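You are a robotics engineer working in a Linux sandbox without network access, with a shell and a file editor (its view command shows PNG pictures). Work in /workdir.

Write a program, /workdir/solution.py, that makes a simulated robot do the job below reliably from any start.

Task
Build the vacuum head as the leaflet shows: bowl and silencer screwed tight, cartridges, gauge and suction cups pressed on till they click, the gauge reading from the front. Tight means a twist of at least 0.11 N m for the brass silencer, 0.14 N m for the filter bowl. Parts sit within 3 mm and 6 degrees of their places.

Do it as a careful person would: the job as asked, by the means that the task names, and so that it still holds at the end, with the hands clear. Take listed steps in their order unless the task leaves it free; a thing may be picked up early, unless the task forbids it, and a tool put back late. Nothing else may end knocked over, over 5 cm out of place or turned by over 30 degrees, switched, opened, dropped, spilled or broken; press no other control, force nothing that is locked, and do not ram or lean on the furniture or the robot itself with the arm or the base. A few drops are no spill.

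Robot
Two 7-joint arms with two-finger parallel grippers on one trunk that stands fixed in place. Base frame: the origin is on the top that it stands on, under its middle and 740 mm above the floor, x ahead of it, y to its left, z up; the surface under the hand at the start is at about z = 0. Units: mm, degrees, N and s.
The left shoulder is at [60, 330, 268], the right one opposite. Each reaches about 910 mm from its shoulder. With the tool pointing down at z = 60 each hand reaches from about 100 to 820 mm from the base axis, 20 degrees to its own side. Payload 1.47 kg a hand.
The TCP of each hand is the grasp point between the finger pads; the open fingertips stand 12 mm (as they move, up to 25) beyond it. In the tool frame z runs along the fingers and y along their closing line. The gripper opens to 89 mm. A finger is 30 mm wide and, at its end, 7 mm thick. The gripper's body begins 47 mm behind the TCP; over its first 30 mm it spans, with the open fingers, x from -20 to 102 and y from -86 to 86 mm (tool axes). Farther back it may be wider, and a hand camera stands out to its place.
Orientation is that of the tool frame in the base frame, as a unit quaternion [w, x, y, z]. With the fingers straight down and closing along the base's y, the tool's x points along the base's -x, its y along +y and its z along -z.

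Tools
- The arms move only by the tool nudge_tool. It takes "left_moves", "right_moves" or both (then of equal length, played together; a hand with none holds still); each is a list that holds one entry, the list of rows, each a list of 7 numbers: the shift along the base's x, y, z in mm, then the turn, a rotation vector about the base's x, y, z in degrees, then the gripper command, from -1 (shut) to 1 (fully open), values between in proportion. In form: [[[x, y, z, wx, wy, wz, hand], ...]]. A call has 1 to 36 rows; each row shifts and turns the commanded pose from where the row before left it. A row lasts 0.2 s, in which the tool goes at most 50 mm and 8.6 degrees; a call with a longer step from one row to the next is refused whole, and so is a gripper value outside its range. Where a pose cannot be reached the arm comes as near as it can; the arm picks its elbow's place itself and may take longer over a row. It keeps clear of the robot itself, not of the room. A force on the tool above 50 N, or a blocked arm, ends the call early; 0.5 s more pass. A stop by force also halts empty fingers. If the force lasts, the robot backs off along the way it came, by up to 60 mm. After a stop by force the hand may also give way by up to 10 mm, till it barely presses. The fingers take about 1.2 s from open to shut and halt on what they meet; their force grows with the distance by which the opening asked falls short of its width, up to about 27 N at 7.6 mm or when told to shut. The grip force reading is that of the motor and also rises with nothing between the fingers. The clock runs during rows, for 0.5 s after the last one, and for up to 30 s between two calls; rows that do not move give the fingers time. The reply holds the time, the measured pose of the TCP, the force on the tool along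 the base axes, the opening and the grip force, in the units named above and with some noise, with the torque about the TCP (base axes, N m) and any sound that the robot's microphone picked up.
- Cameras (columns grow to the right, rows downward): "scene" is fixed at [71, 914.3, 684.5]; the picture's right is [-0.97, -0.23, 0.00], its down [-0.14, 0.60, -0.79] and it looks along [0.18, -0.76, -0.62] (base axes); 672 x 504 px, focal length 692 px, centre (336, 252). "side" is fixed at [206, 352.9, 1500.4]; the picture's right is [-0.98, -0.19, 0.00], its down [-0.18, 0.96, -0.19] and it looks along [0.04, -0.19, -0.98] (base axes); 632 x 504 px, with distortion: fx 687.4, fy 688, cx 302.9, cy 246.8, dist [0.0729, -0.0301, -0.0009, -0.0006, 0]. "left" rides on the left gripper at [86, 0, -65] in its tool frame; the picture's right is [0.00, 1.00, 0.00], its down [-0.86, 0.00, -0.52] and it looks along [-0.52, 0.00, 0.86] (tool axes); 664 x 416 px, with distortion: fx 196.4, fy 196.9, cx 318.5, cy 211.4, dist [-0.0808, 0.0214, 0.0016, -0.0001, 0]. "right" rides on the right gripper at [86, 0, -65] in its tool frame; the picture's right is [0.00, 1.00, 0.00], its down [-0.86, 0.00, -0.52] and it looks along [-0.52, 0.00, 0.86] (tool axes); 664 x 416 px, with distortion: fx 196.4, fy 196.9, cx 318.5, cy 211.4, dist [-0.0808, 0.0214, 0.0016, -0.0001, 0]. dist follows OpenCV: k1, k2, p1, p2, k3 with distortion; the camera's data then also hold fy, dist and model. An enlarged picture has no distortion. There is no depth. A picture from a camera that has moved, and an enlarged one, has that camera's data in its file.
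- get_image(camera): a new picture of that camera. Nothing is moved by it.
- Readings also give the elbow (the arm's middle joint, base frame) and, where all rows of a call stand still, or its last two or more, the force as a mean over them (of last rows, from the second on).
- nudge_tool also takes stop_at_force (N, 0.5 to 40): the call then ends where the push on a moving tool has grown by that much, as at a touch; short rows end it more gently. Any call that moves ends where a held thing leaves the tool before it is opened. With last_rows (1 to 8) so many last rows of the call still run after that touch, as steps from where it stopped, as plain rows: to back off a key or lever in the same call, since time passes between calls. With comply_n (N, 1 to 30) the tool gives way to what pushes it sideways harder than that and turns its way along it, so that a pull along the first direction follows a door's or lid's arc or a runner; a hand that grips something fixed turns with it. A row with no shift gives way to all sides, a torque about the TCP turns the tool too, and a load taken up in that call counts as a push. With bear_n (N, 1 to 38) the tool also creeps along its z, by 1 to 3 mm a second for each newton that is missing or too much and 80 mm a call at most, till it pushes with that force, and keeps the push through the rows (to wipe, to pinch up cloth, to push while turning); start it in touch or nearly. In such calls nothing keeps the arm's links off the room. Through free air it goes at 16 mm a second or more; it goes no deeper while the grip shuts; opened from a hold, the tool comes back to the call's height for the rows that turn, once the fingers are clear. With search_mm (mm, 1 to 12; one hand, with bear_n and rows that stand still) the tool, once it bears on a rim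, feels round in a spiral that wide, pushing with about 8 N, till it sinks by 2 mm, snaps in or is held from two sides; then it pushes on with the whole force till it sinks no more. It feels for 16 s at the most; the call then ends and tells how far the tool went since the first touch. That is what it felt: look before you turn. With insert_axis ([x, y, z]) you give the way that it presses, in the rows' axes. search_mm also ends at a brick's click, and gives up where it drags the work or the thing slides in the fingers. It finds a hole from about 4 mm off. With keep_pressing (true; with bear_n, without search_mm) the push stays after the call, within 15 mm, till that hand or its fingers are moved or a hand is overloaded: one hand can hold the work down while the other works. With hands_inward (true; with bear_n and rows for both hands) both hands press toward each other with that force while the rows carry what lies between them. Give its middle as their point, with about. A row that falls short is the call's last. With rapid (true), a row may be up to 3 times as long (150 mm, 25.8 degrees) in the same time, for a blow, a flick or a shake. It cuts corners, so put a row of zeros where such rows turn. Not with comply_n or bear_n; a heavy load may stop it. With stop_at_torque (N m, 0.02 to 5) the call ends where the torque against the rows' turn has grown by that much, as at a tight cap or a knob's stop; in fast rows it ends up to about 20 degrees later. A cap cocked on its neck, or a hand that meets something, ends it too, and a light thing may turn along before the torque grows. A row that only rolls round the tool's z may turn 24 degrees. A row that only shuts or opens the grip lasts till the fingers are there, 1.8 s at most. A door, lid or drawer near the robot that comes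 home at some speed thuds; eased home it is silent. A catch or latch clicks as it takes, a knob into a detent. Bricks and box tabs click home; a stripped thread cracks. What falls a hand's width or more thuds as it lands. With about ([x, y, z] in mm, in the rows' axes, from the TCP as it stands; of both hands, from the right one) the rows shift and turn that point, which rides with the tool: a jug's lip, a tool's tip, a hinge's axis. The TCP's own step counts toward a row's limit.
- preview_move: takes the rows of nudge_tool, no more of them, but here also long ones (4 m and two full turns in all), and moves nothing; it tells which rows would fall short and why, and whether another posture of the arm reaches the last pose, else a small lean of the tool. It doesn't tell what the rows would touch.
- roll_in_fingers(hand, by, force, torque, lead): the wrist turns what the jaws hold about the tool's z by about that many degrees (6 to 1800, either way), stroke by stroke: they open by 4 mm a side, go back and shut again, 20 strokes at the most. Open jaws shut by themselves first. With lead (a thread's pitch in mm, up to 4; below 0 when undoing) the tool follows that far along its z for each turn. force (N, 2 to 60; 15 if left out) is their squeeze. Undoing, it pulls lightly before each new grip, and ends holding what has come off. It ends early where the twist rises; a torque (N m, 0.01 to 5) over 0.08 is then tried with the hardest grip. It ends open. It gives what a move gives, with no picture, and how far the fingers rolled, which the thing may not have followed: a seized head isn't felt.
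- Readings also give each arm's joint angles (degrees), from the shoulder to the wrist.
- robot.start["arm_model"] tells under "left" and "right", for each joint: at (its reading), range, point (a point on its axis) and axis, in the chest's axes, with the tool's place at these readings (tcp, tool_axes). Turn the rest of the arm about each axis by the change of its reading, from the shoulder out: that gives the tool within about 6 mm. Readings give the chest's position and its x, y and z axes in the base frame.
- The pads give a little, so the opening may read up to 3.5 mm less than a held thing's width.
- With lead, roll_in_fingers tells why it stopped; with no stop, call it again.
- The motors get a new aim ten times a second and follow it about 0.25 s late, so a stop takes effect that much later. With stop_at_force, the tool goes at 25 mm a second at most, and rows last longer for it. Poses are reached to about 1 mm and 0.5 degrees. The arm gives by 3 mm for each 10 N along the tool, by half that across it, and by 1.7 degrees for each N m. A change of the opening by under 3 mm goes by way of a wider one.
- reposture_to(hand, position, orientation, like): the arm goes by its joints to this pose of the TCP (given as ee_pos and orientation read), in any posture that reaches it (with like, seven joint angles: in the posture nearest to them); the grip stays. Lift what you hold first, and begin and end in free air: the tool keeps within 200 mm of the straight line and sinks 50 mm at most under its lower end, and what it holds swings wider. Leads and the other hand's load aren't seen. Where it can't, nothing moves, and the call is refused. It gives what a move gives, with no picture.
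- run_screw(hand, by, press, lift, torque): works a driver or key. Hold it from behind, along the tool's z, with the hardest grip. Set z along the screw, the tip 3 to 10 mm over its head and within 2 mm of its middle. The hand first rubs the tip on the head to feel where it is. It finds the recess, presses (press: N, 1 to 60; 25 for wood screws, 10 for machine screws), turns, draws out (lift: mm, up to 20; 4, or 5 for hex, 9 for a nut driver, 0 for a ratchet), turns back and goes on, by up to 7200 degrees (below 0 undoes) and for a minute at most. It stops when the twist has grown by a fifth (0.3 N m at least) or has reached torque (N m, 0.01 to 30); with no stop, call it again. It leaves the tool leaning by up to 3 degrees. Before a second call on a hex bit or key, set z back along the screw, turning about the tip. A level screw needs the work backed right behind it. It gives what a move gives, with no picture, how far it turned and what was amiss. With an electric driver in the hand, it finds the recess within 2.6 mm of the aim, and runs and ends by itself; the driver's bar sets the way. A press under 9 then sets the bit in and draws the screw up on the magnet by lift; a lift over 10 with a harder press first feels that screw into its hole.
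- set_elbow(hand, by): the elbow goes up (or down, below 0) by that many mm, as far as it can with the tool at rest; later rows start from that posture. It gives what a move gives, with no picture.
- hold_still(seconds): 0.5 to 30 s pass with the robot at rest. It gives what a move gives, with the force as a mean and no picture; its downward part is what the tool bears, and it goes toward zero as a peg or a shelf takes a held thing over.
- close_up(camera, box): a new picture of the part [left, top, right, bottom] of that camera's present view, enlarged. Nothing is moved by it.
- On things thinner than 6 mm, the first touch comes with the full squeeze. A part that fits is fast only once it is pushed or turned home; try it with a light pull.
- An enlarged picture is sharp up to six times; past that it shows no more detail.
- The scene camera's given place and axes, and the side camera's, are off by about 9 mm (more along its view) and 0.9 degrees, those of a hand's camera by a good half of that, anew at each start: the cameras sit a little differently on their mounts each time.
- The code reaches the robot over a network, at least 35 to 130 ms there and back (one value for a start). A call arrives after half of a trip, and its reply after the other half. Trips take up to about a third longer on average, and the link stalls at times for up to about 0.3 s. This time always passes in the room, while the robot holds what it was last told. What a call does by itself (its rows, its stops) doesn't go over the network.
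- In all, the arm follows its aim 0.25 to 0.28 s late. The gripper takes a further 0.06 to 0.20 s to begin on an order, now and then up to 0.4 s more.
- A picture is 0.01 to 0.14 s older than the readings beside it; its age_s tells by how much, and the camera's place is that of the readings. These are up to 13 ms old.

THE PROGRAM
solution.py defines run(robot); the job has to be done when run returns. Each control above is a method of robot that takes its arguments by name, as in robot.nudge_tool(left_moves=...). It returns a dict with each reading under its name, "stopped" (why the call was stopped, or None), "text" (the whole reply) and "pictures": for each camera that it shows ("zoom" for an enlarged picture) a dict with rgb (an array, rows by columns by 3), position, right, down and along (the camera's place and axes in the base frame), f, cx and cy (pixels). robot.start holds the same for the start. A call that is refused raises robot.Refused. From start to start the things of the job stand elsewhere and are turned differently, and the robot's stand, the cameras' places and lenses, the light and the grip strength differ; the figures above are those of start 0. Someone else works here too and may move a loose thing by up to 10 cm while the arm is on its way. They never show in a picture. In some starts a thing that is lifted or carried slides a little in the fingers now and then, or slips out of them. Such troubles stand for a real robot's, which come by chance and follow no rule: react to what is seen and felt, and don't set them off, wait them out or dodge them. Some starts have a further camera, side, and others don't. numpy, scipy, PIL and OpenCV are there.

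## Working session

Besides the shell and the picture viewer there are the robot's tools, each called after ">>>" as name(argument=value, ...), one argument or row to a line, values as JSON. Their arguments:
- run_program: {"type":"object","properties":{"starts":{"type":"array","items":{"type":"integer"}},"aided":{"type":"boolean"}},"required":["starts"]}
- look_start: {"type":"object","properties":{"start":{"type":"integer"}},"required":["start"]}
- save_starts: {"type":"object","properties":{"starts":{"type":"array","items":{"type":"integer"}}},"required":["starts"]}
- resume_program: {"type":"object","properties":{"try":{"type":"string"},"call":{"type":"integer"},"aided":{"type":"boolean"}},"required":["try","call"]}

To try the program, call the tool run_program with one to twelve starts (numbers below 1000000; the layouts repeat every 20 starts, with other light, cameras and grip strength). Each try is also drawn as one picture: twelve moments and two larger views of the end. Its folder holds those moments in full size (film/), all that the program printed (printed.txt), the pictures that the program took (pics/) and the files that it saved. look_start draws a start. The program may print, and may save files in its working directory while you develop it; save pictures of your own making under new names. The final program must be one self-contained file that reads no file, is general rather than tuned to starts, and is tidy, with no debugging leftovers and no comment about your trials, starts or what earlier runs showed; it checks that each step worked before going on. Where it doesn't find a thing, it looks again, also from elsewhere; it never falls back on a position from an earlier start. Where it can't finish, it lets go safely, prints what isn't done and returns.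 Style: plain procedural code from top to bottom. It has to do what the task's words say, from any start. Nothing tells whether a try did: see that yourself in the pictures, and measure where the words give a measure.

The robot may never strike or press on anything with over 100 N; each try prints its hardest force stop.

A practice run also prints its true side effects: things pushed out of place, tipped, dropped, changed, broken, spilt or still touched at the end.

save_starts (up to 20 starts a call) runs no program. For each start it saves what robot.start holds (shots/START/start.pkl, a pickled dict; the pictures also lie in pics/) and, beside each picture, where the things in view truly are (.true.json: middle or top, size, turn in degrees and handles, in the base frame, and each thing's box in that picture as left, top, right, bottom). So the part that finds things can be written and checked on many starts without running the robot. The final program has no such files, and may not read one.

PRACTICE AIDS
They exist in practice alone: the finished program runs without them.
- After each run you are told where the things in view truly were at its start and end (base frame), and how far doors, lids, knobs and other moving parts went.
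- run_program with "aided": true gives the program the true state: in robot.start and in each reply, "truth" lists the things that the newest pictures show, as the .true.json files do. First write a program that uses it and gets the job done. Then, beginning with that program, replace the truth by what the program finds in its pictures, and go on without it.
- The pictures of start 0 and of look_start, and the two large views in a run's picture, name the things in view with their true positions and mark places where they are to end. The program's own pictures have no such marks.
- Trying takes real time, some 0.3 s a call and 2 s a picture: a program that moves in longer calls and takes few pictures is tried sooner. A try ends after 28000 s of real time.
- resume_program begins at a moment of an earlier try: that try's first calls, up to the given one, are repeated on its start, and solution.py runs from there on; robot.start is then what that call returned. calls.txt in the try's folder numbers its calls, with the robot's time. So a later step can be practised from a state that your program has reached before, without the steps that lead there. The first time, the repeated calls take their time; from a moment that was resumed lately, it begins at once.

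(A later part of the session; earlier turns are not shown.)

View /tmp/mont0.png

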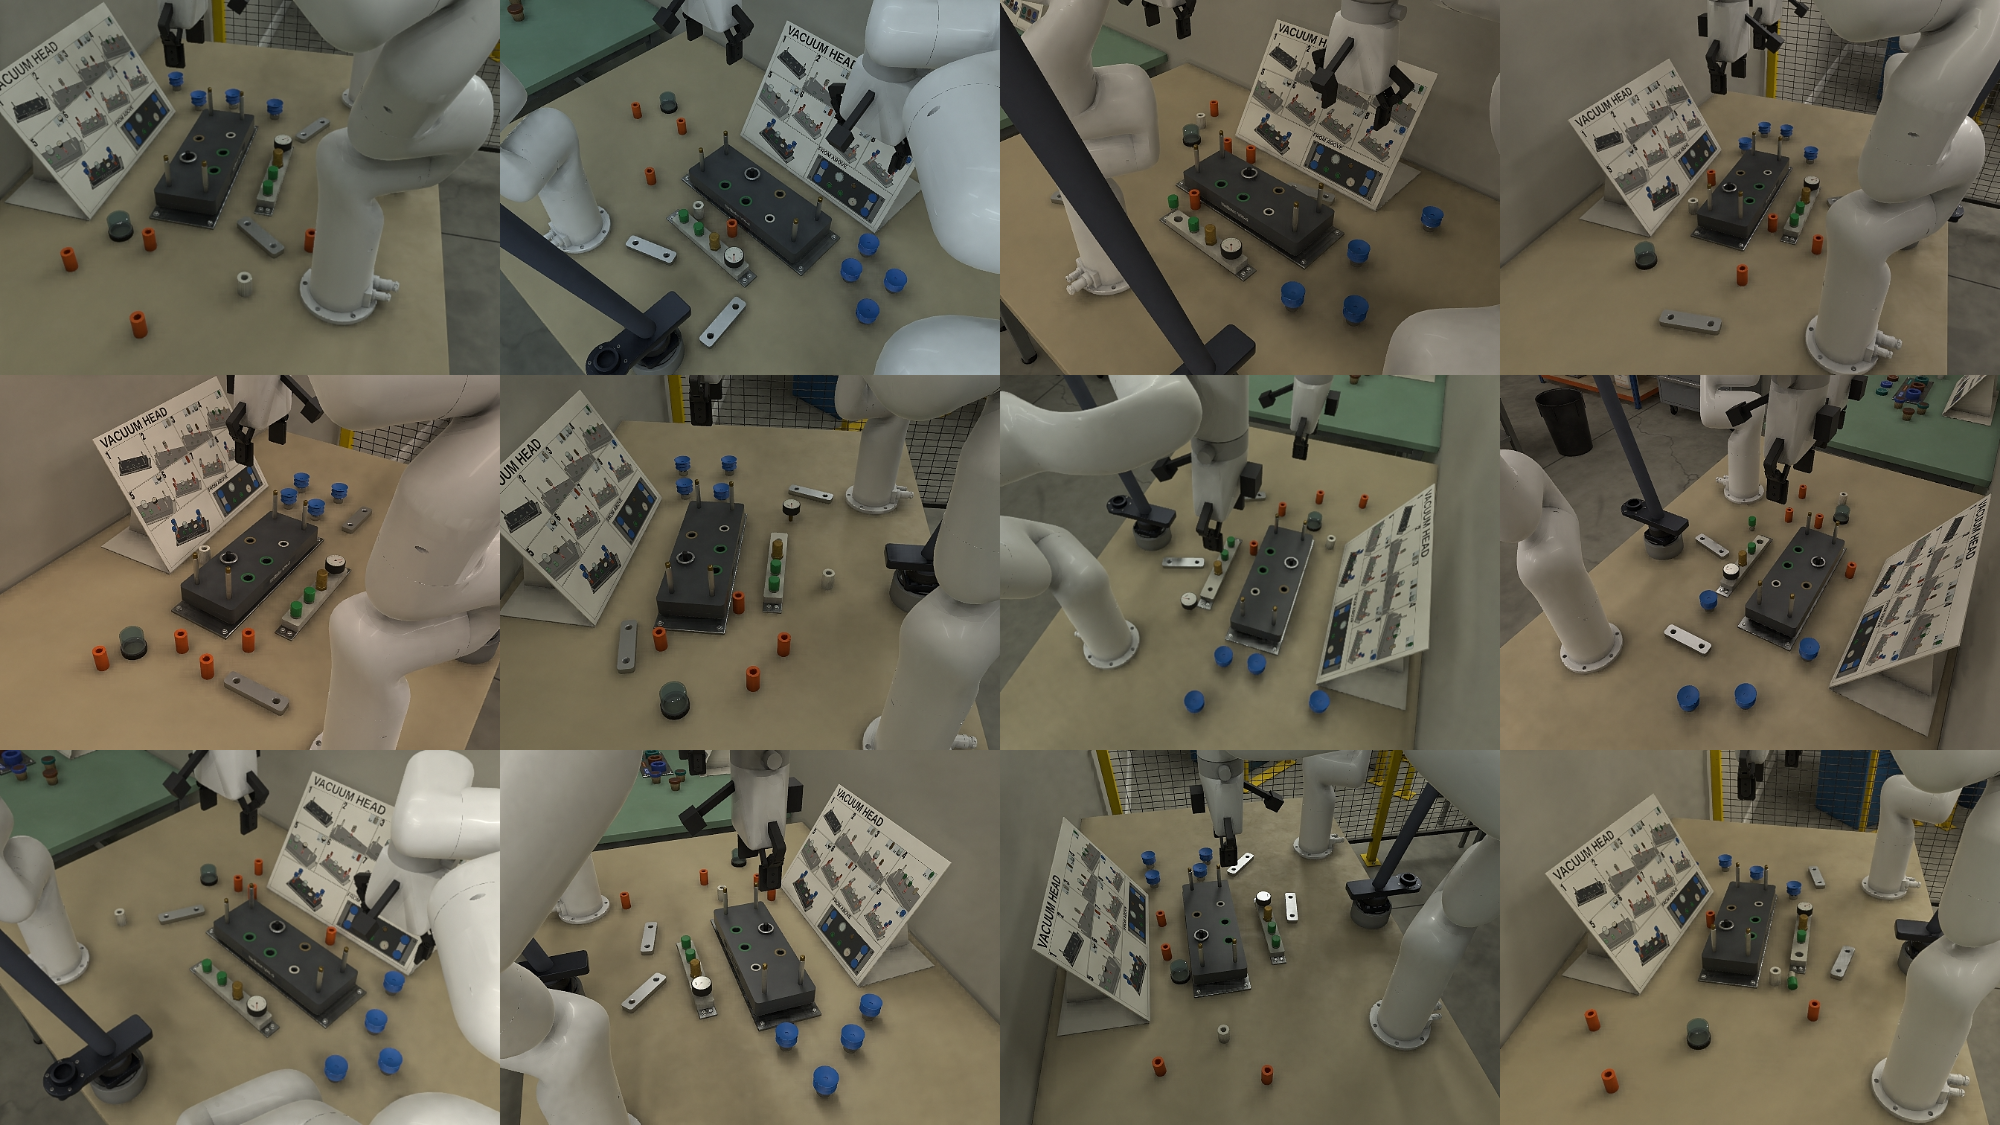

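View /tmp/mont12.png

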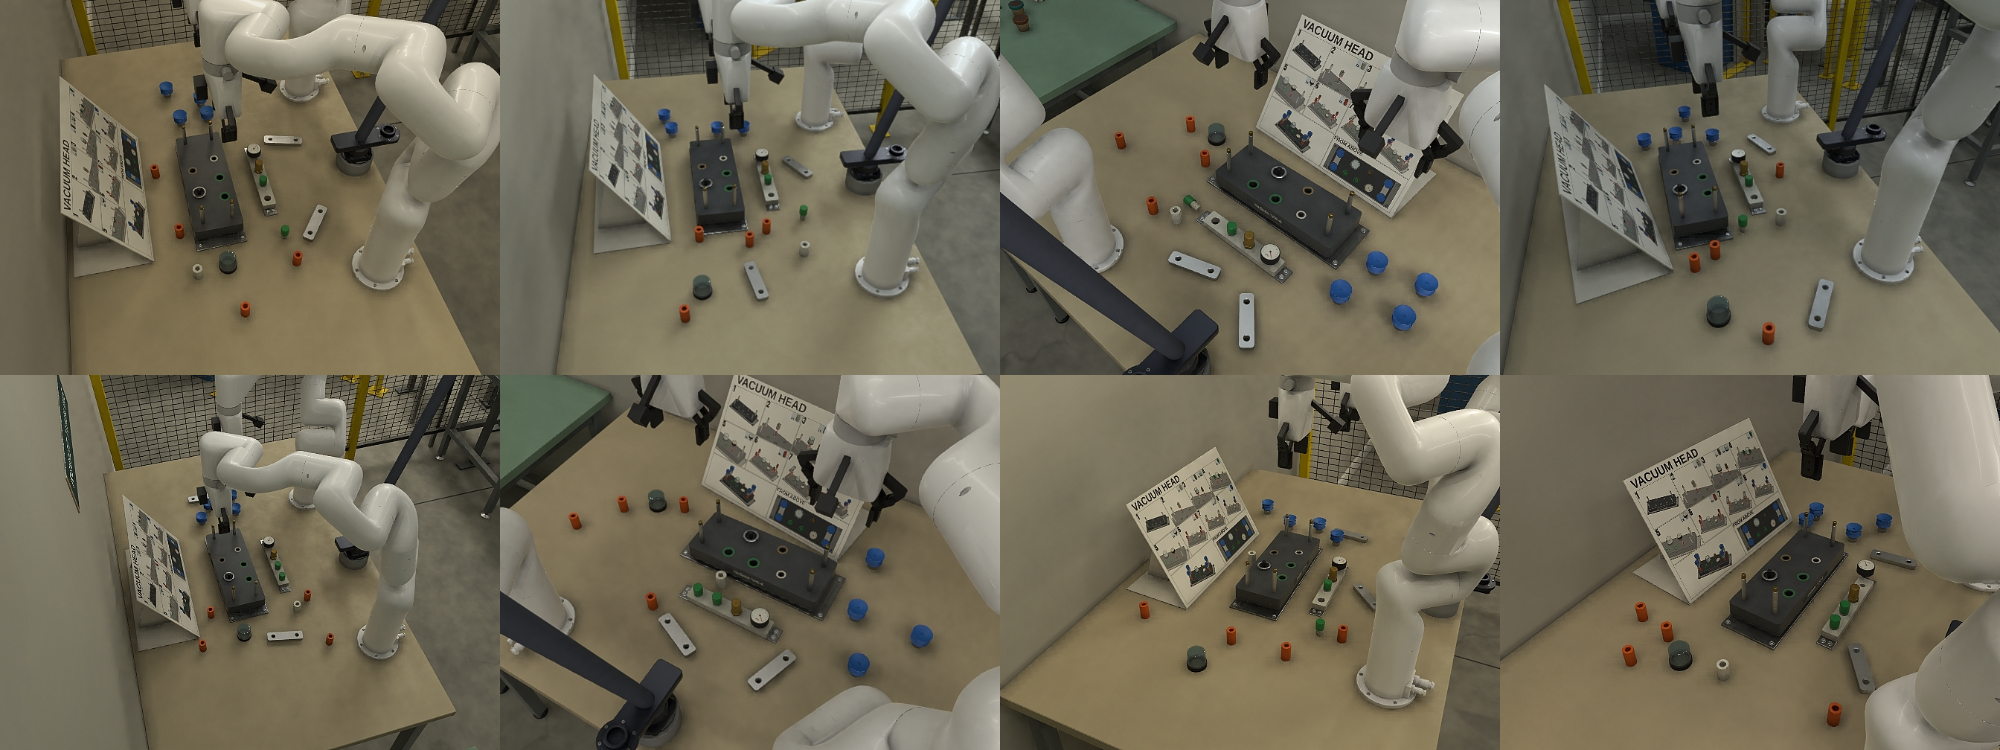

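```bash
cd /workdir; cat > /tmp/m.py <<'E'
import pickle, json, numpy as np, cv2, glob
for s in range(20):
    th={}
    for f in glob.glob(f'shots/{s}/pics/*.true.json'):
        for t in json.load(open(f))['things']:
            th[(t['name'],tuple(t['centre']))]=t
    print(s, end=': ')
    for k in sorted(th):
        t=th[k]
        n=t['name'].split()[-1][:4]
        extra = f"y{t['yaw']:.0f}" if n in('bar','gaug','sile') else ''
        print(f"{n}({t['centre'][0]:.0f},{t['centre'][1]:.0f},{t['centre'][2]:.0f}){extra}{' TILT%s'%t['tilt'] if t['tilt'] else ''}",end=' ')
    print()
E
python3 /tmp/m.py
cat > solution.py <<'E'
import numpy as np, pickle, cv2
from scipy.spatial.transform import Rotation as Rot
def run(robot):
    print(robot.start.keys())
    print(robot.start.get('truth'))
    r=robot.nudge_tool(left_moves=[[[0,10,5,0,0,0,1]]*20], right_moves=[[[0,-15,5,0,0,0,1]]*20])
    print(r['text']); print(r.keys(), r['pictures'].keys())
    for box in ([300,0,650,290],[330,10,490,130],[440,30,600,150],[320,80,480,200],[440,110,600,230],[300,150,460,270],[420,170,580,290],[200,180,460,380]):
        r=robot.close_up(camera='scene',box=box)
        print(r['text'], {k:(v if k!='rgb' else v.shape) for k,v in r['pictures']['zoom'].items()})
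E
```

```text
0: cup(275,-190,21) cup(388,-215,21) cup(470,-187,21) cup(563,-272,21) sile(223,32,34)y-90 cart(223,80,26) cart(223,128,26) bowl(467,285,22) elem(210,363,18) slee(120,239,20) slee(345,479,20) slee(400,305,20) slee(515,383,20) bar(173,-147,6)y153 bar(214,236,6)y-127 gaug(223,-24,27)y-90 
1: cup(318,-230,21) cup(368,-155,21) cup(409,-230,21) cup(441,-144,21) sile(223,82,34)y-90 cart(223,130,26) cart(223,178,26) bowl(447,501,22) elem(264,178,18) slee(251,329,20) slee(280,89,20) slee(369,535,20) slee(412,406,20) bar(124,-45,6)y96 bar(129,177,6)y20 gaug(223,26,27)y-90 
2: cup(223,29,21) cup(270,-65,21) cup(385,5,21) cup(565,-49,21) sile(223,232,34)y-90 cart(223,280,26) cart(240,362,26) bowl(448,541,22) elem(513,576,18) slee(286,348,20) slee(473,439,20) slee(489,375,20) slee(578,595,20) bar(121,548,6)y31 bar(481,192,6)y17 gaug(223,176,27)y-90 
3: cup(267,-240,21) cup(375,-348,21) cup(446,-340,21) cup(463,-218,21) sile(223,-18,34)y-90 cart(223,30,26) cart(223,78,26) bowl(480,291,22) elem(468,101,18) slee(157,122,20) slee(270,90,20) slee(273,266,20) slee(481,-25,20) bar(127,-84,6)y125 bar(320,394,6)y101 gaug(223,-74,27)y-90 
4: cup(405,-306,21) cup(415,-206,21) cup(495,-213,21) cup(509,-300,21) sile(273,32,34)y-90 cart(273,80,26) cart(273,128,26) bowl(470,345,22) elem(527,76,18) slee(309,228,20) slee(332,315,20) slee(403,295,20) slee(489,401,20) bar(242,304,6)y92 bar(326,-249,6)y179 gaug(273,-24,27)y-90 
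5: cup(420,-417,21) cup(420,-283,21) cup(512,-296,21) cup(540,-403,21) sile(273,-68,34)y-90 cart(273,-20,26) cart(273,28,26) bowl(408,288,22) elem(170,-13,18) slee(247,161,20) slee(292,237,20) slee(336,70,20) slee(459,171,20) bar(207,-331,6)y-109 bar(516,180,6)y13 gaug(252,-225,23)y139 
6: cup(301,-402,21) cup(322,-289,21) cup(397,-282,21) cup(544,-320,21) sile(223,-68,34)y-90 cart(223,-20,26) cart(223,28,26) bowl(417,190,22) elem(477,129,18) slee(284,39,20) slee(317,207,20) slee(410,293,20) slee(537,318,20) bar(119,-61,6)y-72 bar(198,238,6)y114 gaug(193,-183,23)y-127 
7: cup(219,-119,21) cup(316,-337,21) cup(406,-282,21) cup(470,-129,21) sile(223,32,34)y-90 cart(170,181,22) cart(223,80,26) bowl(375,351,22) elem(351,429,18) slee(230,400,20) slee(243,272,20) slee(328,288,20) slee(471,144,20) bar(112,61,6)y-104 bar(228,-219,6)y89 gaug(223,-24,27)y-90 
8: cup(286,-264,21) cup(367,-321,21) cup(419,-250,21) cup(524,-216,21) sile(273,-18,34)y-90 cart(273,30,26) cart(273,78,26) bowl(484,327,22) elem(232,349,18) slee(515,249,20) slee(518,200,20) slee(541,-34,20) slee(599,262,20) bar(287,-396,6)y100 bar(349,268,6)y66 gaug(273,-74,27)y-90 
9: cup(390,-232,21) cup(415,-338,21) cup(499,-271,21) cup(568,-214,21) sile(273,-18,34)y-90 cart(273,30,26) cart(273,78,26) bowl(504,437,22) elem(408,270,18) slee(164,310,20) slee(381,360,20) slee(513,292,20) slee(531,231,20) bar(165,-20,6)y-49 bar(200,155,6)y166 gaug(273,-74,27)y-90 
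10: cup(400,-312,21) cup(425,-239,21) cup(559,-231,21) cup(569,-325,21) sile(273,-18,34)y-90 cart(273,30,26) cart(273,78,26) bowl(508,118,22) elem(431,298,18) slee(362,402,20) slee(536,51,20) slee(544,-68,20) slee(564,348,20) bar(198,-64,6)y170 bar(301,-278,6)y-43 gaug(273,-74,27)y-90 
11: cup(310,-235,21) cup(422,-299,21) cup(525,-351,21) cup(611,-295,21) sile(273,-68,34)y-90 cart(273,-20,26) cart(281,105,10) TILT90 bowl(439,290,22) elem(318,109,18) slee(231,195,20) slee(502,-68,20) slee(559,414,20) slee(647,293,20) bar(174,22,6)y164 bar(252,-347,6)y15 gaug(273,-124,27)y-90 
12: cup(371,-260,21) cup(379,-330,21) cup(452,-261,21) cup(474,-393,21) sile(273,-18,34)y-90 cart(259,193,22) cart(273,30,26) bowl(416,241,22) elem(491,250,18) slee(249,271,20) slee(403,370,20) slee(516,127,20) slee(551,-79,20) bar(170,173,6)y-39 bar(173,-121,6)y-106 gaug(273,-74,27)y-90 
13: cup(304,-289,21) cup(387,-295,21) cup(531,-313,21) cup(551,-393,21) sile(273,-68,34)y-90 cart(202,113,22) cart(273,-20,26) bowl(486,313,22) elem(227,233,18) slee(306,145,20) slee(356,184,20) slee(480,149,20) slee(529,380,20) bar(172,-95,6)y31 bar(359,303,6)y-171 gaug(273,-124,27)y-90 
14: cup(301,-126,21) cup(333,-244,21) cup(403,-144,21) cup(423,-243,21) sile(273,82,34)y-90 cart(273,130,26) cart(279,255,10) TILT90 bowl(474,364,22) elem(228,254,18) slee(211,311,20) slee(298,527,20) slee(393,326,20) slee(456,440,20) bar(147,-21,6)y131 bar(168,138,6)y-162 gaug(273,26,27)y-90 
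15: cup(316,-211,21) cup(375,-372,21) cup(420,-249,21) cup(512,-238,21) sile(273,-18,34)y-90 cart(273,30,26) cart(325,164,22) bowl(428,370,22) elem(233,162,18) slee(175,-9,20) slee(353,438,20) slee(403,223,20) slee(450,245,20) bar(180,-161,6)y-158 bar(233,398,6)y144 gaug(273,-74,27)y-90 
16: cup(335,-399,21) cup(340,-325,21) cup(432,-375,21) cup(472,-315,21) sile(273,-68,34)y-90 cart(273,-20,26) cart(273,28,26) bowl(452,192,22) elem(262,147,18) slee(205,290,20) slee(214,116,20) slee(534,92,20) slee(586,202,20) bar(331,234,6)y-103 bar(442,-438,6)y-93 gaug(273,-124,27)y-90 
17: cup(279,-291,21) cup(398,-241,21) cup(403,-379,21) cup(550,-223,21) sile(273,-18,34)y-90 cart(273,30,26) cart(273,78,26) bowl(460,324,22) elem(331,55,18) slee(206,154,20) slee(304,457,20) slee(408,391,20) slee(483,257,20) bar(170,66,6)y156 bar(197,-145,6)y70 gaug(273,-74,27)y-90 
18: cup(326,-180,21) cup(397,-230,21) cup(489,-208,21) cup(595,-276,21) sile(273,32,34)y-90 cart(241,235,22) cart(273,80,26) bowl(457,447,22) elem(516,24,18) slee(187,232,20) slee(285,343,20) slee(420,348,20) slee(658,355,20) bar(172,48,6)y44 bar(298,-241,6)y-94 gaug(273,-24,27)y-90 
19: cup(321,-385,21) cup(371,-301,21) cup(500,-342,21) cup(500,-281,21) sile(273,-68,34)y-90 cart(273,-20,26) cart(273,28,26) bowl(492,255,22) elem(401,238,18) slee(187,213,20) slee(553,222,20) slee(573,309,20) slee(638,209,20) bar(190,85,6)y-144 bar(251,-270,6)y96 gaug(283,-159,27)y-10 
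```

>>> run_program(
  starts=[2],
  aided=true,
)

```text
start 2: the program ran to its end; ended at 5 s after 9 calls; force stops 0; side effects: none; picture: runs/002_start2/film.png
truly, at the start (base frame, mm): filter element middle [513.0, 576.0, 18.0], turned 149.0 degrees; orange buffer sleeve middle [473.0, 439.0, 20.0], turned -170.0 degrees; orange buffer sleeve middle [578.0, 595.0, 20.0], turned -140.0 degrees; orange buffer sleeve middle [286.0, 348.0, 20.0], turned 13.0 degrees; orange buffer sleeve middle [489.0, 375.0, 20.0], turned -154.0 degrees; tie bar middle [121.0, 548.0, 6.0], turned 31.0 degrees; tie bar middle [481.0, 192.0, 6.0], turned 17.0 degrees; ejector cartridge middle [240.0, 362.0, 26.0], turned -166.0 degrees; ejector cartridge middle [223.0, 280.0, 26.0], turned -90.0 degrees; brass silencer middle [223.0, 232.0, 34.0], turned -90.0 degrees; vacuum gauge middle [223.0, 176.0, 27.0], turned -90.0 degrees; filter bowl middle [448.0, 541.0, 22.0], turned 48.0 degrees; blue suction cup middle [223.0, 29.0, 21.0], turned -110.0 degrees; blue suction cup middle [270.0, -65.0, 21.0], turned -61.0 degrees; blue suction cup middle [385.0, 5.0, 21.0], turned -60.0 degrees; blue suction cup middle [565.0, -49.0, 21.0], turned -78.0 degrees
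truly, at the end (base frame, mm): filter element middle [513.0, 576.0, 18.0], turned 149.0 degrees; orange buffer sleeve middle [473.0, 439.0, 20.0], turned -170.0 degrees; orange buffer sleeve middle [578.0, 595.0, 20.0], turned -140.0 degrees; orange buffer sleeve middle [286.0, 348.0, 20.0], turned 13.0 degrees; orange buffer sleeve middle [489.0, 375.0, 20.0], turned -154.0 degrees; tie bar middle [121.0, 548.0, 6.0], turned 31.0 degrees; tie bar middle [481.0, 192.0, 6.0], turned 17.0 degrees; ejector cartridge middle [240.0, 362.0, 26.0], turned -166.0 degrees; ejector cartridge middle [223.0, 280.0, 26.0], turned -90.0 degrees; brass silencer middle [223.0, 232.0, 34.0], turned -90.0 degrees; vacuum gauge middle [223.0, 176.0, 27.0], turned -90.0 degrees; filter bowl middle [448.0, 541.0, 22.0], turned 48.0 degrees; blue suction cup middle [223.0, 29.0, 21.0], turned -110.0 degrees; blue suction cup middle [270.0, -65.0, 21.0], turned -61.0 degrees; blue suction cup middle [385.0, 5.0, 21.0], turned -60.0 degrees; blue suction cup middle [565.0, -49.0, 21.0], turned -78.0 degrees
l's z of", 'chest position', 'chest axes', 'truth', 'pictures']) dict_keys([])
1.74 times; it has an f, cx and cy of its own {'position': array([-233.5, -299.9,  721.2]), 'right': array([ 0.688 , -0.7257,  0.    ]), 'down': array([-0.4427, -0.4197, -0.7924]), 'along': array([ 0.575 ,  0.5451, -0.61  ]), 'f': 1185.1, 'cx': 94.4, 'cy': 438.0, 'age_s': 0.056, 'rgb': (504, 672, 3)}
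4.20 times; it has an f, cx and cy of its own {'position': array([-233.5, -299.9,  721.2]), 'right': array([ 0.688 , -0.7257,  0.    ]), 'down': array([-0.4427, -0.4197, -0.7924]), 'along': array([ 0.575 ,  0.5451, -0.61  ]), 'f': 2863.9, 'cx': 25.2, 'cy': 1016.4, 'age_s': 0.04, 'rgb': (504, 672, 3)}
4.20 times; it has an f, cx and cy of its own {'position': array([-233.5, -299.9,  721.2]), 'right': array([ 0.688 , -0.7257,  0.    ]), 'down': array([-0.4427, -0.4197, -0.7924]), 'along': array([ 0.575 ,  0.5451, -0.61  ]), 'f': 2863.9, 'cx': -436.8, 'cy': 932.4, 'age_s': 0.056, 'rgb': (504, 672, 3)}
4.20 times; it has an f, cx and cy of its own {'position': array([-233.5, -299.9,  721.2]), 'right': array([ 0.688 , -0.7257,  0.    ]), 'down': array([-0.4427, -0.4197, -0.7924]), 'along': array([ 0.575 ,  0.5451, -0.61  ]), 'f': 2863.9, 'cx': 67.2, 'cy': 722.4, 'age_s': 0.05, 'rgb': (504, 672, 3)}
4.20 times; it has an f, cx and cy of its own {'position': array([-233.5, -299.9,  721.2]), 'right': array([ 0.688 , -0.7257,  0.    ]), 'down': array([-0.4427, -0.4197, -0.7924]), 'along': array([ 0.575 ,  0.5451, -0.61  ]), 'f': 2863.9, 'cx': -436.8, 'cy': 596.4, 'age_s': 0.033, 'rgb': (504, 672, 3)}
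4.20 times; it has an f, cx and cy of its own {'position': array([-233.5, -299.9,  721.2]), 'right': array([ 0.688 , -0.7257,  0.    ]), 'down': array([-0.4427, -0.4197, -0.7924]), 'along': array([ 0.575 ,  0.5451, -0.61  ]), 'f': 2863.9, 'cx': 151.2, 'cy': 428.4, 'age_s': 0.05, 'rgb': (504, 672, 3)}
4.20 times; it has an f, cx and cy of its own {'position': array([-233.5, -299.9,  721.2]), 'right': array([ 0.688 , -0.7257,  0.    ]), 'down': array([-0.4427, -0.4197, -0.7924]), 'along': array([ 0.575 ,  0.5451, -0.61  ]), 'f': 2863.9, 'cx': -352.8, 'cy': 344.4, 'age_s': 0.057, 'rgb': (504, 672, 3)}
2.52 times; it has an f, cx and cy of its own {'position': array([-233.5, -299.9,  721.2]), 'right': array([ 0.688 , -0.7257,  0.    ]), 'down': array([-0.4427, -0.4197, -0.7924]), 'along': array([ 0.575 ,  0.5451, -0.61  ]), 'f': 1718.3, 'cx': 351.1, 'cy': 181.4, 'age_s': 0.03, 'rgb': (504, 672, 3)}
```

```bash
cd /workdir; ls runs/002_start2 runs/002_start2/*/; cat runs/002_start2/printed.txt | cut -c1-1500 | head -30; cat runs/002_start2/calls.txt | cut -c1-200
```

```text
runs/002_start2:
calls.txt
film
film.png
pics
printed.txt
solution.py

runs/002_start2/film/:
00_0s.png
01_0s.png
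02_0s.png
03_0s.png
04_0s.png
05_0s.png
06_5s.png
07_5s.png
08_5s.png
09_5s.png
10_5s.png
11_5s.png

runs/002_start2/pics/:
000_left.json
000_left.png
000_right.json
000_right.png
000_scene.json
000_scene.png
000_side.json
000_side.png
002_zoom.json
002_zoom.png
003_zoom.json
003_zoom.png
004_zoom.json
004_zoom.png
005_zoom.json
005_zoom.png
006_zoom.json
006_zoom.png
007_zoom.json
007_zoom.png
008_zoom.json
008_zoom.png
009_zoom.json
009_zoom.png
dict_keys(['stopped', 'text', 'clock', 'left_ee_pos', 'left_orientation', 'left_contact_force', 'left_wrist_torque', 'left_finger_gap', 'left_gripper_force', 'left_joint angles', 'left_elbow', 'right_ee_pos', 'right_orientation', 'right_contact_force', 'right_wrist_torque', 'right_finger_gap', 'right_gripper_force', 'right_joint angles', 'right_elbow', 'chest position', 'chest axes', 'truth', 'pictures', 'arm_model'])
[{'name': 'filter element', 'centre': [513.0, 576.0, 18.0], 'size': [24.0, 24.0, 36.0], 'yaw': 149.0, 'tilt': 0, 'foot_top_z': [0.0, 36.0]}, {'name': 'orange buffer sleeve', 'centre': [473.0, 439.0, 20.0], 'size': [22.0, 22.0, 40.0], 'yaw': -170.0, 'tilt': 0, 'foot_top_z': [0.0, 40.0]}, {'name': 'orange buffer sleeve', 'centre': [578.0, 595.0, 20.0], 'size': [22.0, 22.0, 40.0], 'yaw': -140.0, 'tilt': 0, 'foot_top_z': [0.0, 40.0]}, {'name': 'orange buffer sleeve', 'centre': [286.0, 348.0, 20.0], 'size': [22.0, 22.0, 40.0], 'yaw': 13.0, 'tilt': 0, 'foot_top_z': [0.0, 40.0]}, {'name': 'orange buffer sleeve', 'centre': [489.0, 375.0, 20.0], 'size': [22.0, 22.0, 40.0], 'yaw': -154.0, 'tilt': 0, 'foot_top_z': [0.0, 40.0]}, {'name': 'tie bar', 'centre': [121.0, 548.0, 6.0], 'size': [28.0, 110.0, 12.0], 'yaw': 31.0, 'tilt': 0, 'foot_top_z': [0.0, 12.0]}, {'name': 'tie bar', 'centre': [481.0, 192.0, 6.0], 'size': [28.0, 110.0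, 12.0], 'yaw': 17.0, 'tilt': 0, 'foot_top_z': [0.0, 12.0]}, {'name': 'ejector cartridge', 'centre': [240.0, 362.0, 26.0], 'size': [21.0, 21.0, 43.0], 'yaw': -166.0, 'tilt': 0, 'foot_top_z': [4.0, 47.0]}, {'name': 'ejector cartridge', 'centre': [223.0, 280.0, 26.0], 'size': [21.0, 21.0, 43.0], 'yaw': -90.0, 'tilt': 0, 'foot_top_z': [4.0, 47.0]}, {'name': 'brass silencer', 'centre': [223.0, 232.0, 34.0], 'size': [25.0, 22.0, 48.0], 'yaw': -90.0, 'tilt': 0, 'foot_top_z': [10.0, 58.0]}, {'name': 'vacuum gauge', 'centre': [223.0, 176.0, 27.0], 'size': [40.0, 40.0, 46.
clock: 4.6
left_ee_pos: [387.3, 710.8, 425.7]
left_orientation: [0.0, 0.0, 1.0, -0.001]
left_contact_force: [0.5, -0.8, -0.6]
left_wrist_torque: [-0.03, -0.01, 0.02]
left_finger_gap: 88.9
left_gripper_force: 0.0
left_joint angles: [-66.0, 9.5, 19.6, 73.2, -3.2, 98.0, 132.8]
left_elbow: [113.3, 412.2, 548.9]
right_ee_pos: [386.5, -243.7, 410.4]
right_orientation: [0.0, 0.001, 1.0, 0.001]
right_contact_force: [0.5, 0.0, -0.6]
right_wrist_torque: [0.0, 0.02, -0.02]
right_finger_gap: 88.8
right_gripper_force: 0.0
right_joint angles: [31.6, -25.4, -12.0, 110.6, -5.1, 94.3, -159.6]
right_elbow: [-0.6, -382.4, 556.4]
left joints allow a turn about the tool's z of: [310.0, -40.0]
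right joints allow a turn about the tool's z of: [360.0, -20.0]
chest position: [-0.0, 0.1, 267.9]
chest axes: [[1.0, 0.0, 0.0], [0.0, 1.0, 0.0], [0.0, 0.0, 1.0]]
dict_keys(['stopped', 'text', 'clock', 'left_ee_pos', 'left_orientation', 'left_contact_force', 'left_wrist_torque', 'left_finger_gap', 'left_gripper_force', 'left_joint angles', 'left_elbow', 'right_ee_pos', 'right_orientation', 'right_contact_force', 'right_wrist_torque', 'right_finger_gap', 'right_gripper_force', 'right_joint angles', 'right_elbow', "left joints allow a turn about the tool's z of", "right joints allow a turn about the tool's z of", 'chest position', 'chest axes', 'truth', 'pictures']) dict_keys([])
1.74 times; it has an f, cx and cy of its own {'position': array([-233.5, -299.9,  721.2]), 'right': array([ 0.688 , -0.7257,  0.    ]), 'down': array([-0.4427, -0.4197, -0.7924]), 'along': array([ 0.575 ,  0.5451, -0.61  ]), 'f': 1185.1, 'cx': 94.4, 'cy': 438.0, 'age_s': 0.056, 'rgb': (504, 672, 3)}
4.20 times; it has an f, cx and cy of its own {'position': array([-233.5, -299.9,  721.2]), 'right': array([ 0.688 , -0.7257,  0.    ]), 'down': array([-0.4427, -0.4197, -0.7924]), 'along': array([ 0.575 ,  0.5451, -0.61  ]), 'f': 2863.9, 'cx': 25.2, 'cy': 1016.4, 'age_s': 0.04, 'rgb': (504, 672, 3)}
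4.20 times; it has an f, cx and cy of its own {'position': array([-233.5, -299.9,  721.2]), 'right': array([ 0.688 , -0.7257,  0.    ]), 'down': array([-0.4427, -0.4197, -0.7924]), 'along': array([ 0.575 ,  0.5451, -0.61  ]), 'f': 2863.9, 'cx': -436.8, 'cy': 932.4, 'age_s': 0.056, 'rgb': (504, 672, 3)}
4.20 times; it has an f, cx and cy of its own {'position': array([-233.5, -299.9,  721.2]), 'right': array([ 0.688 , -0.7257,  0.    ]), 'down': array([-0.4427, -0.4197, -0.7924]), 'along': array([ 0.575 ,  0.5451, -0.61  ]), 'f': 2863.9, 'cx': 67.2, 'cy': 722.4, 'age_s': 0.05, 'rgb': (504, 672, 3)}
4.20 times; it has an f, cx and cy of its own {'position': array([-233.5, -299.9,  721.2]), 'right': array([ 0.688 , -0.7257,  0.    ]), 'down': array([-0.4427, -0.4197, -0.7924]), 'along': array([ 0.575 ,  0.5451, -0.61  ]), 'f': 2863.9, 'cx': -436.8, 'cy': 596.4, 'age_s': 0.033, 'rgb': (504, 672, 3)}
4.20 times; it has an f, cx and cy of its own {'position': array([-233.5, -299.9,  721.2]), 'right': array([ 0.688 , -0.7257,  0.    ]), 'down': array([-0.4427, -0.4197, -0.7924]), 'along': array([ 0.575 ,  0.5451, -0.61  ]), 'f': 2863.9, 'cx': 151.2, 'cy': 428.4, 'age_s': 0.05, 'rgb': (504, 672, 3)}
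1 4.6 s nudge_tool
2 4.6 s close_up
3 4.7 s close_up
4 4.7 s close_up
5 4.8 s close_up
6 4.8 s close_up
7 4.9 s close_up
8 4.9 s close_up
9 5.0 s close_up
```

View /workdir/runs/002_start2/film.png

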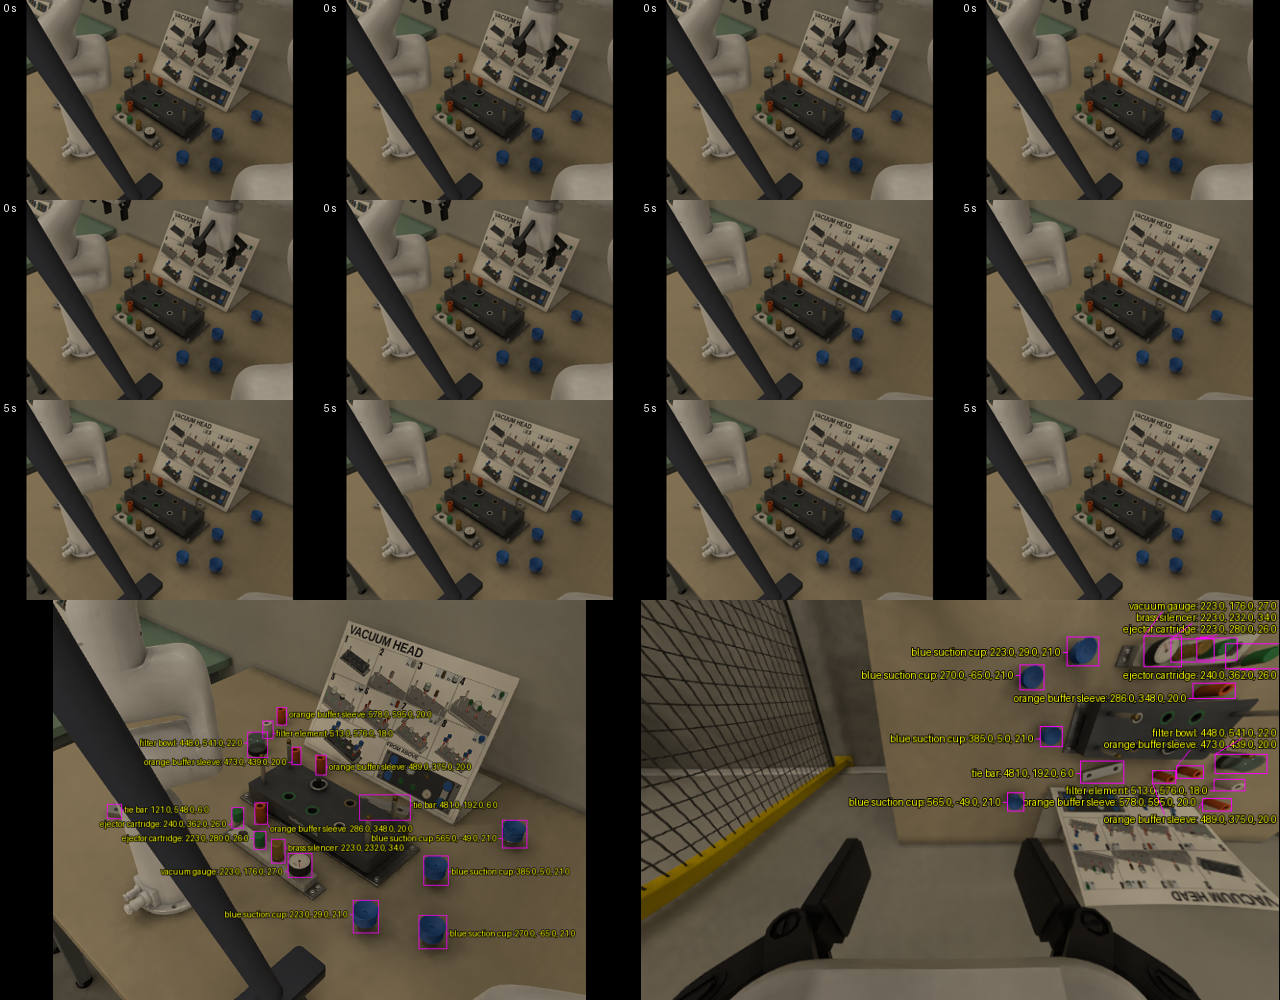

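```bash
cd /workdir; cat > mont.py <<'E'
import sys, cv2, numpy as np
out=sys.argv[1]; cols=int(sys.argv[2]); w=int(sys.argv[3])
ims=[]
for f in sys.argv[4:]:
    im=cv2.imread(f); h=int(im.shape[0]*w/im.shape[1]); im=cv2.resize(im,(w,h),interpolation=cv2.INTER_CUBIC)
    cv2.putText(im,'/'.join(f.split('/')[-3::2])[:40],(3,14),0,0.45,(0,255,255),1); ims.append(im)
H=max(i.shape[0] for i in ims)
ims=[np.vstack([i,np.zeros((H-i.shape[0],w,3),np.uint8)]) for i in ims]
while len(ims)%cols: ims.append(np.zeros_like(ims[0]))
cv2.imwrite(out,np.vstack([np.hstack(ims[i:i+cols]) for i in range(0,len(ims),cols)]))
E
python3 mont.py /tmp/a.png 2 950 runs/002_start2/pics/00[3456]_zoom.png;python3 mont.py /tmp/b.png 2 950 runs/002_start2/pics/00[2789]_zoom.png
```

```text
(no output)
```

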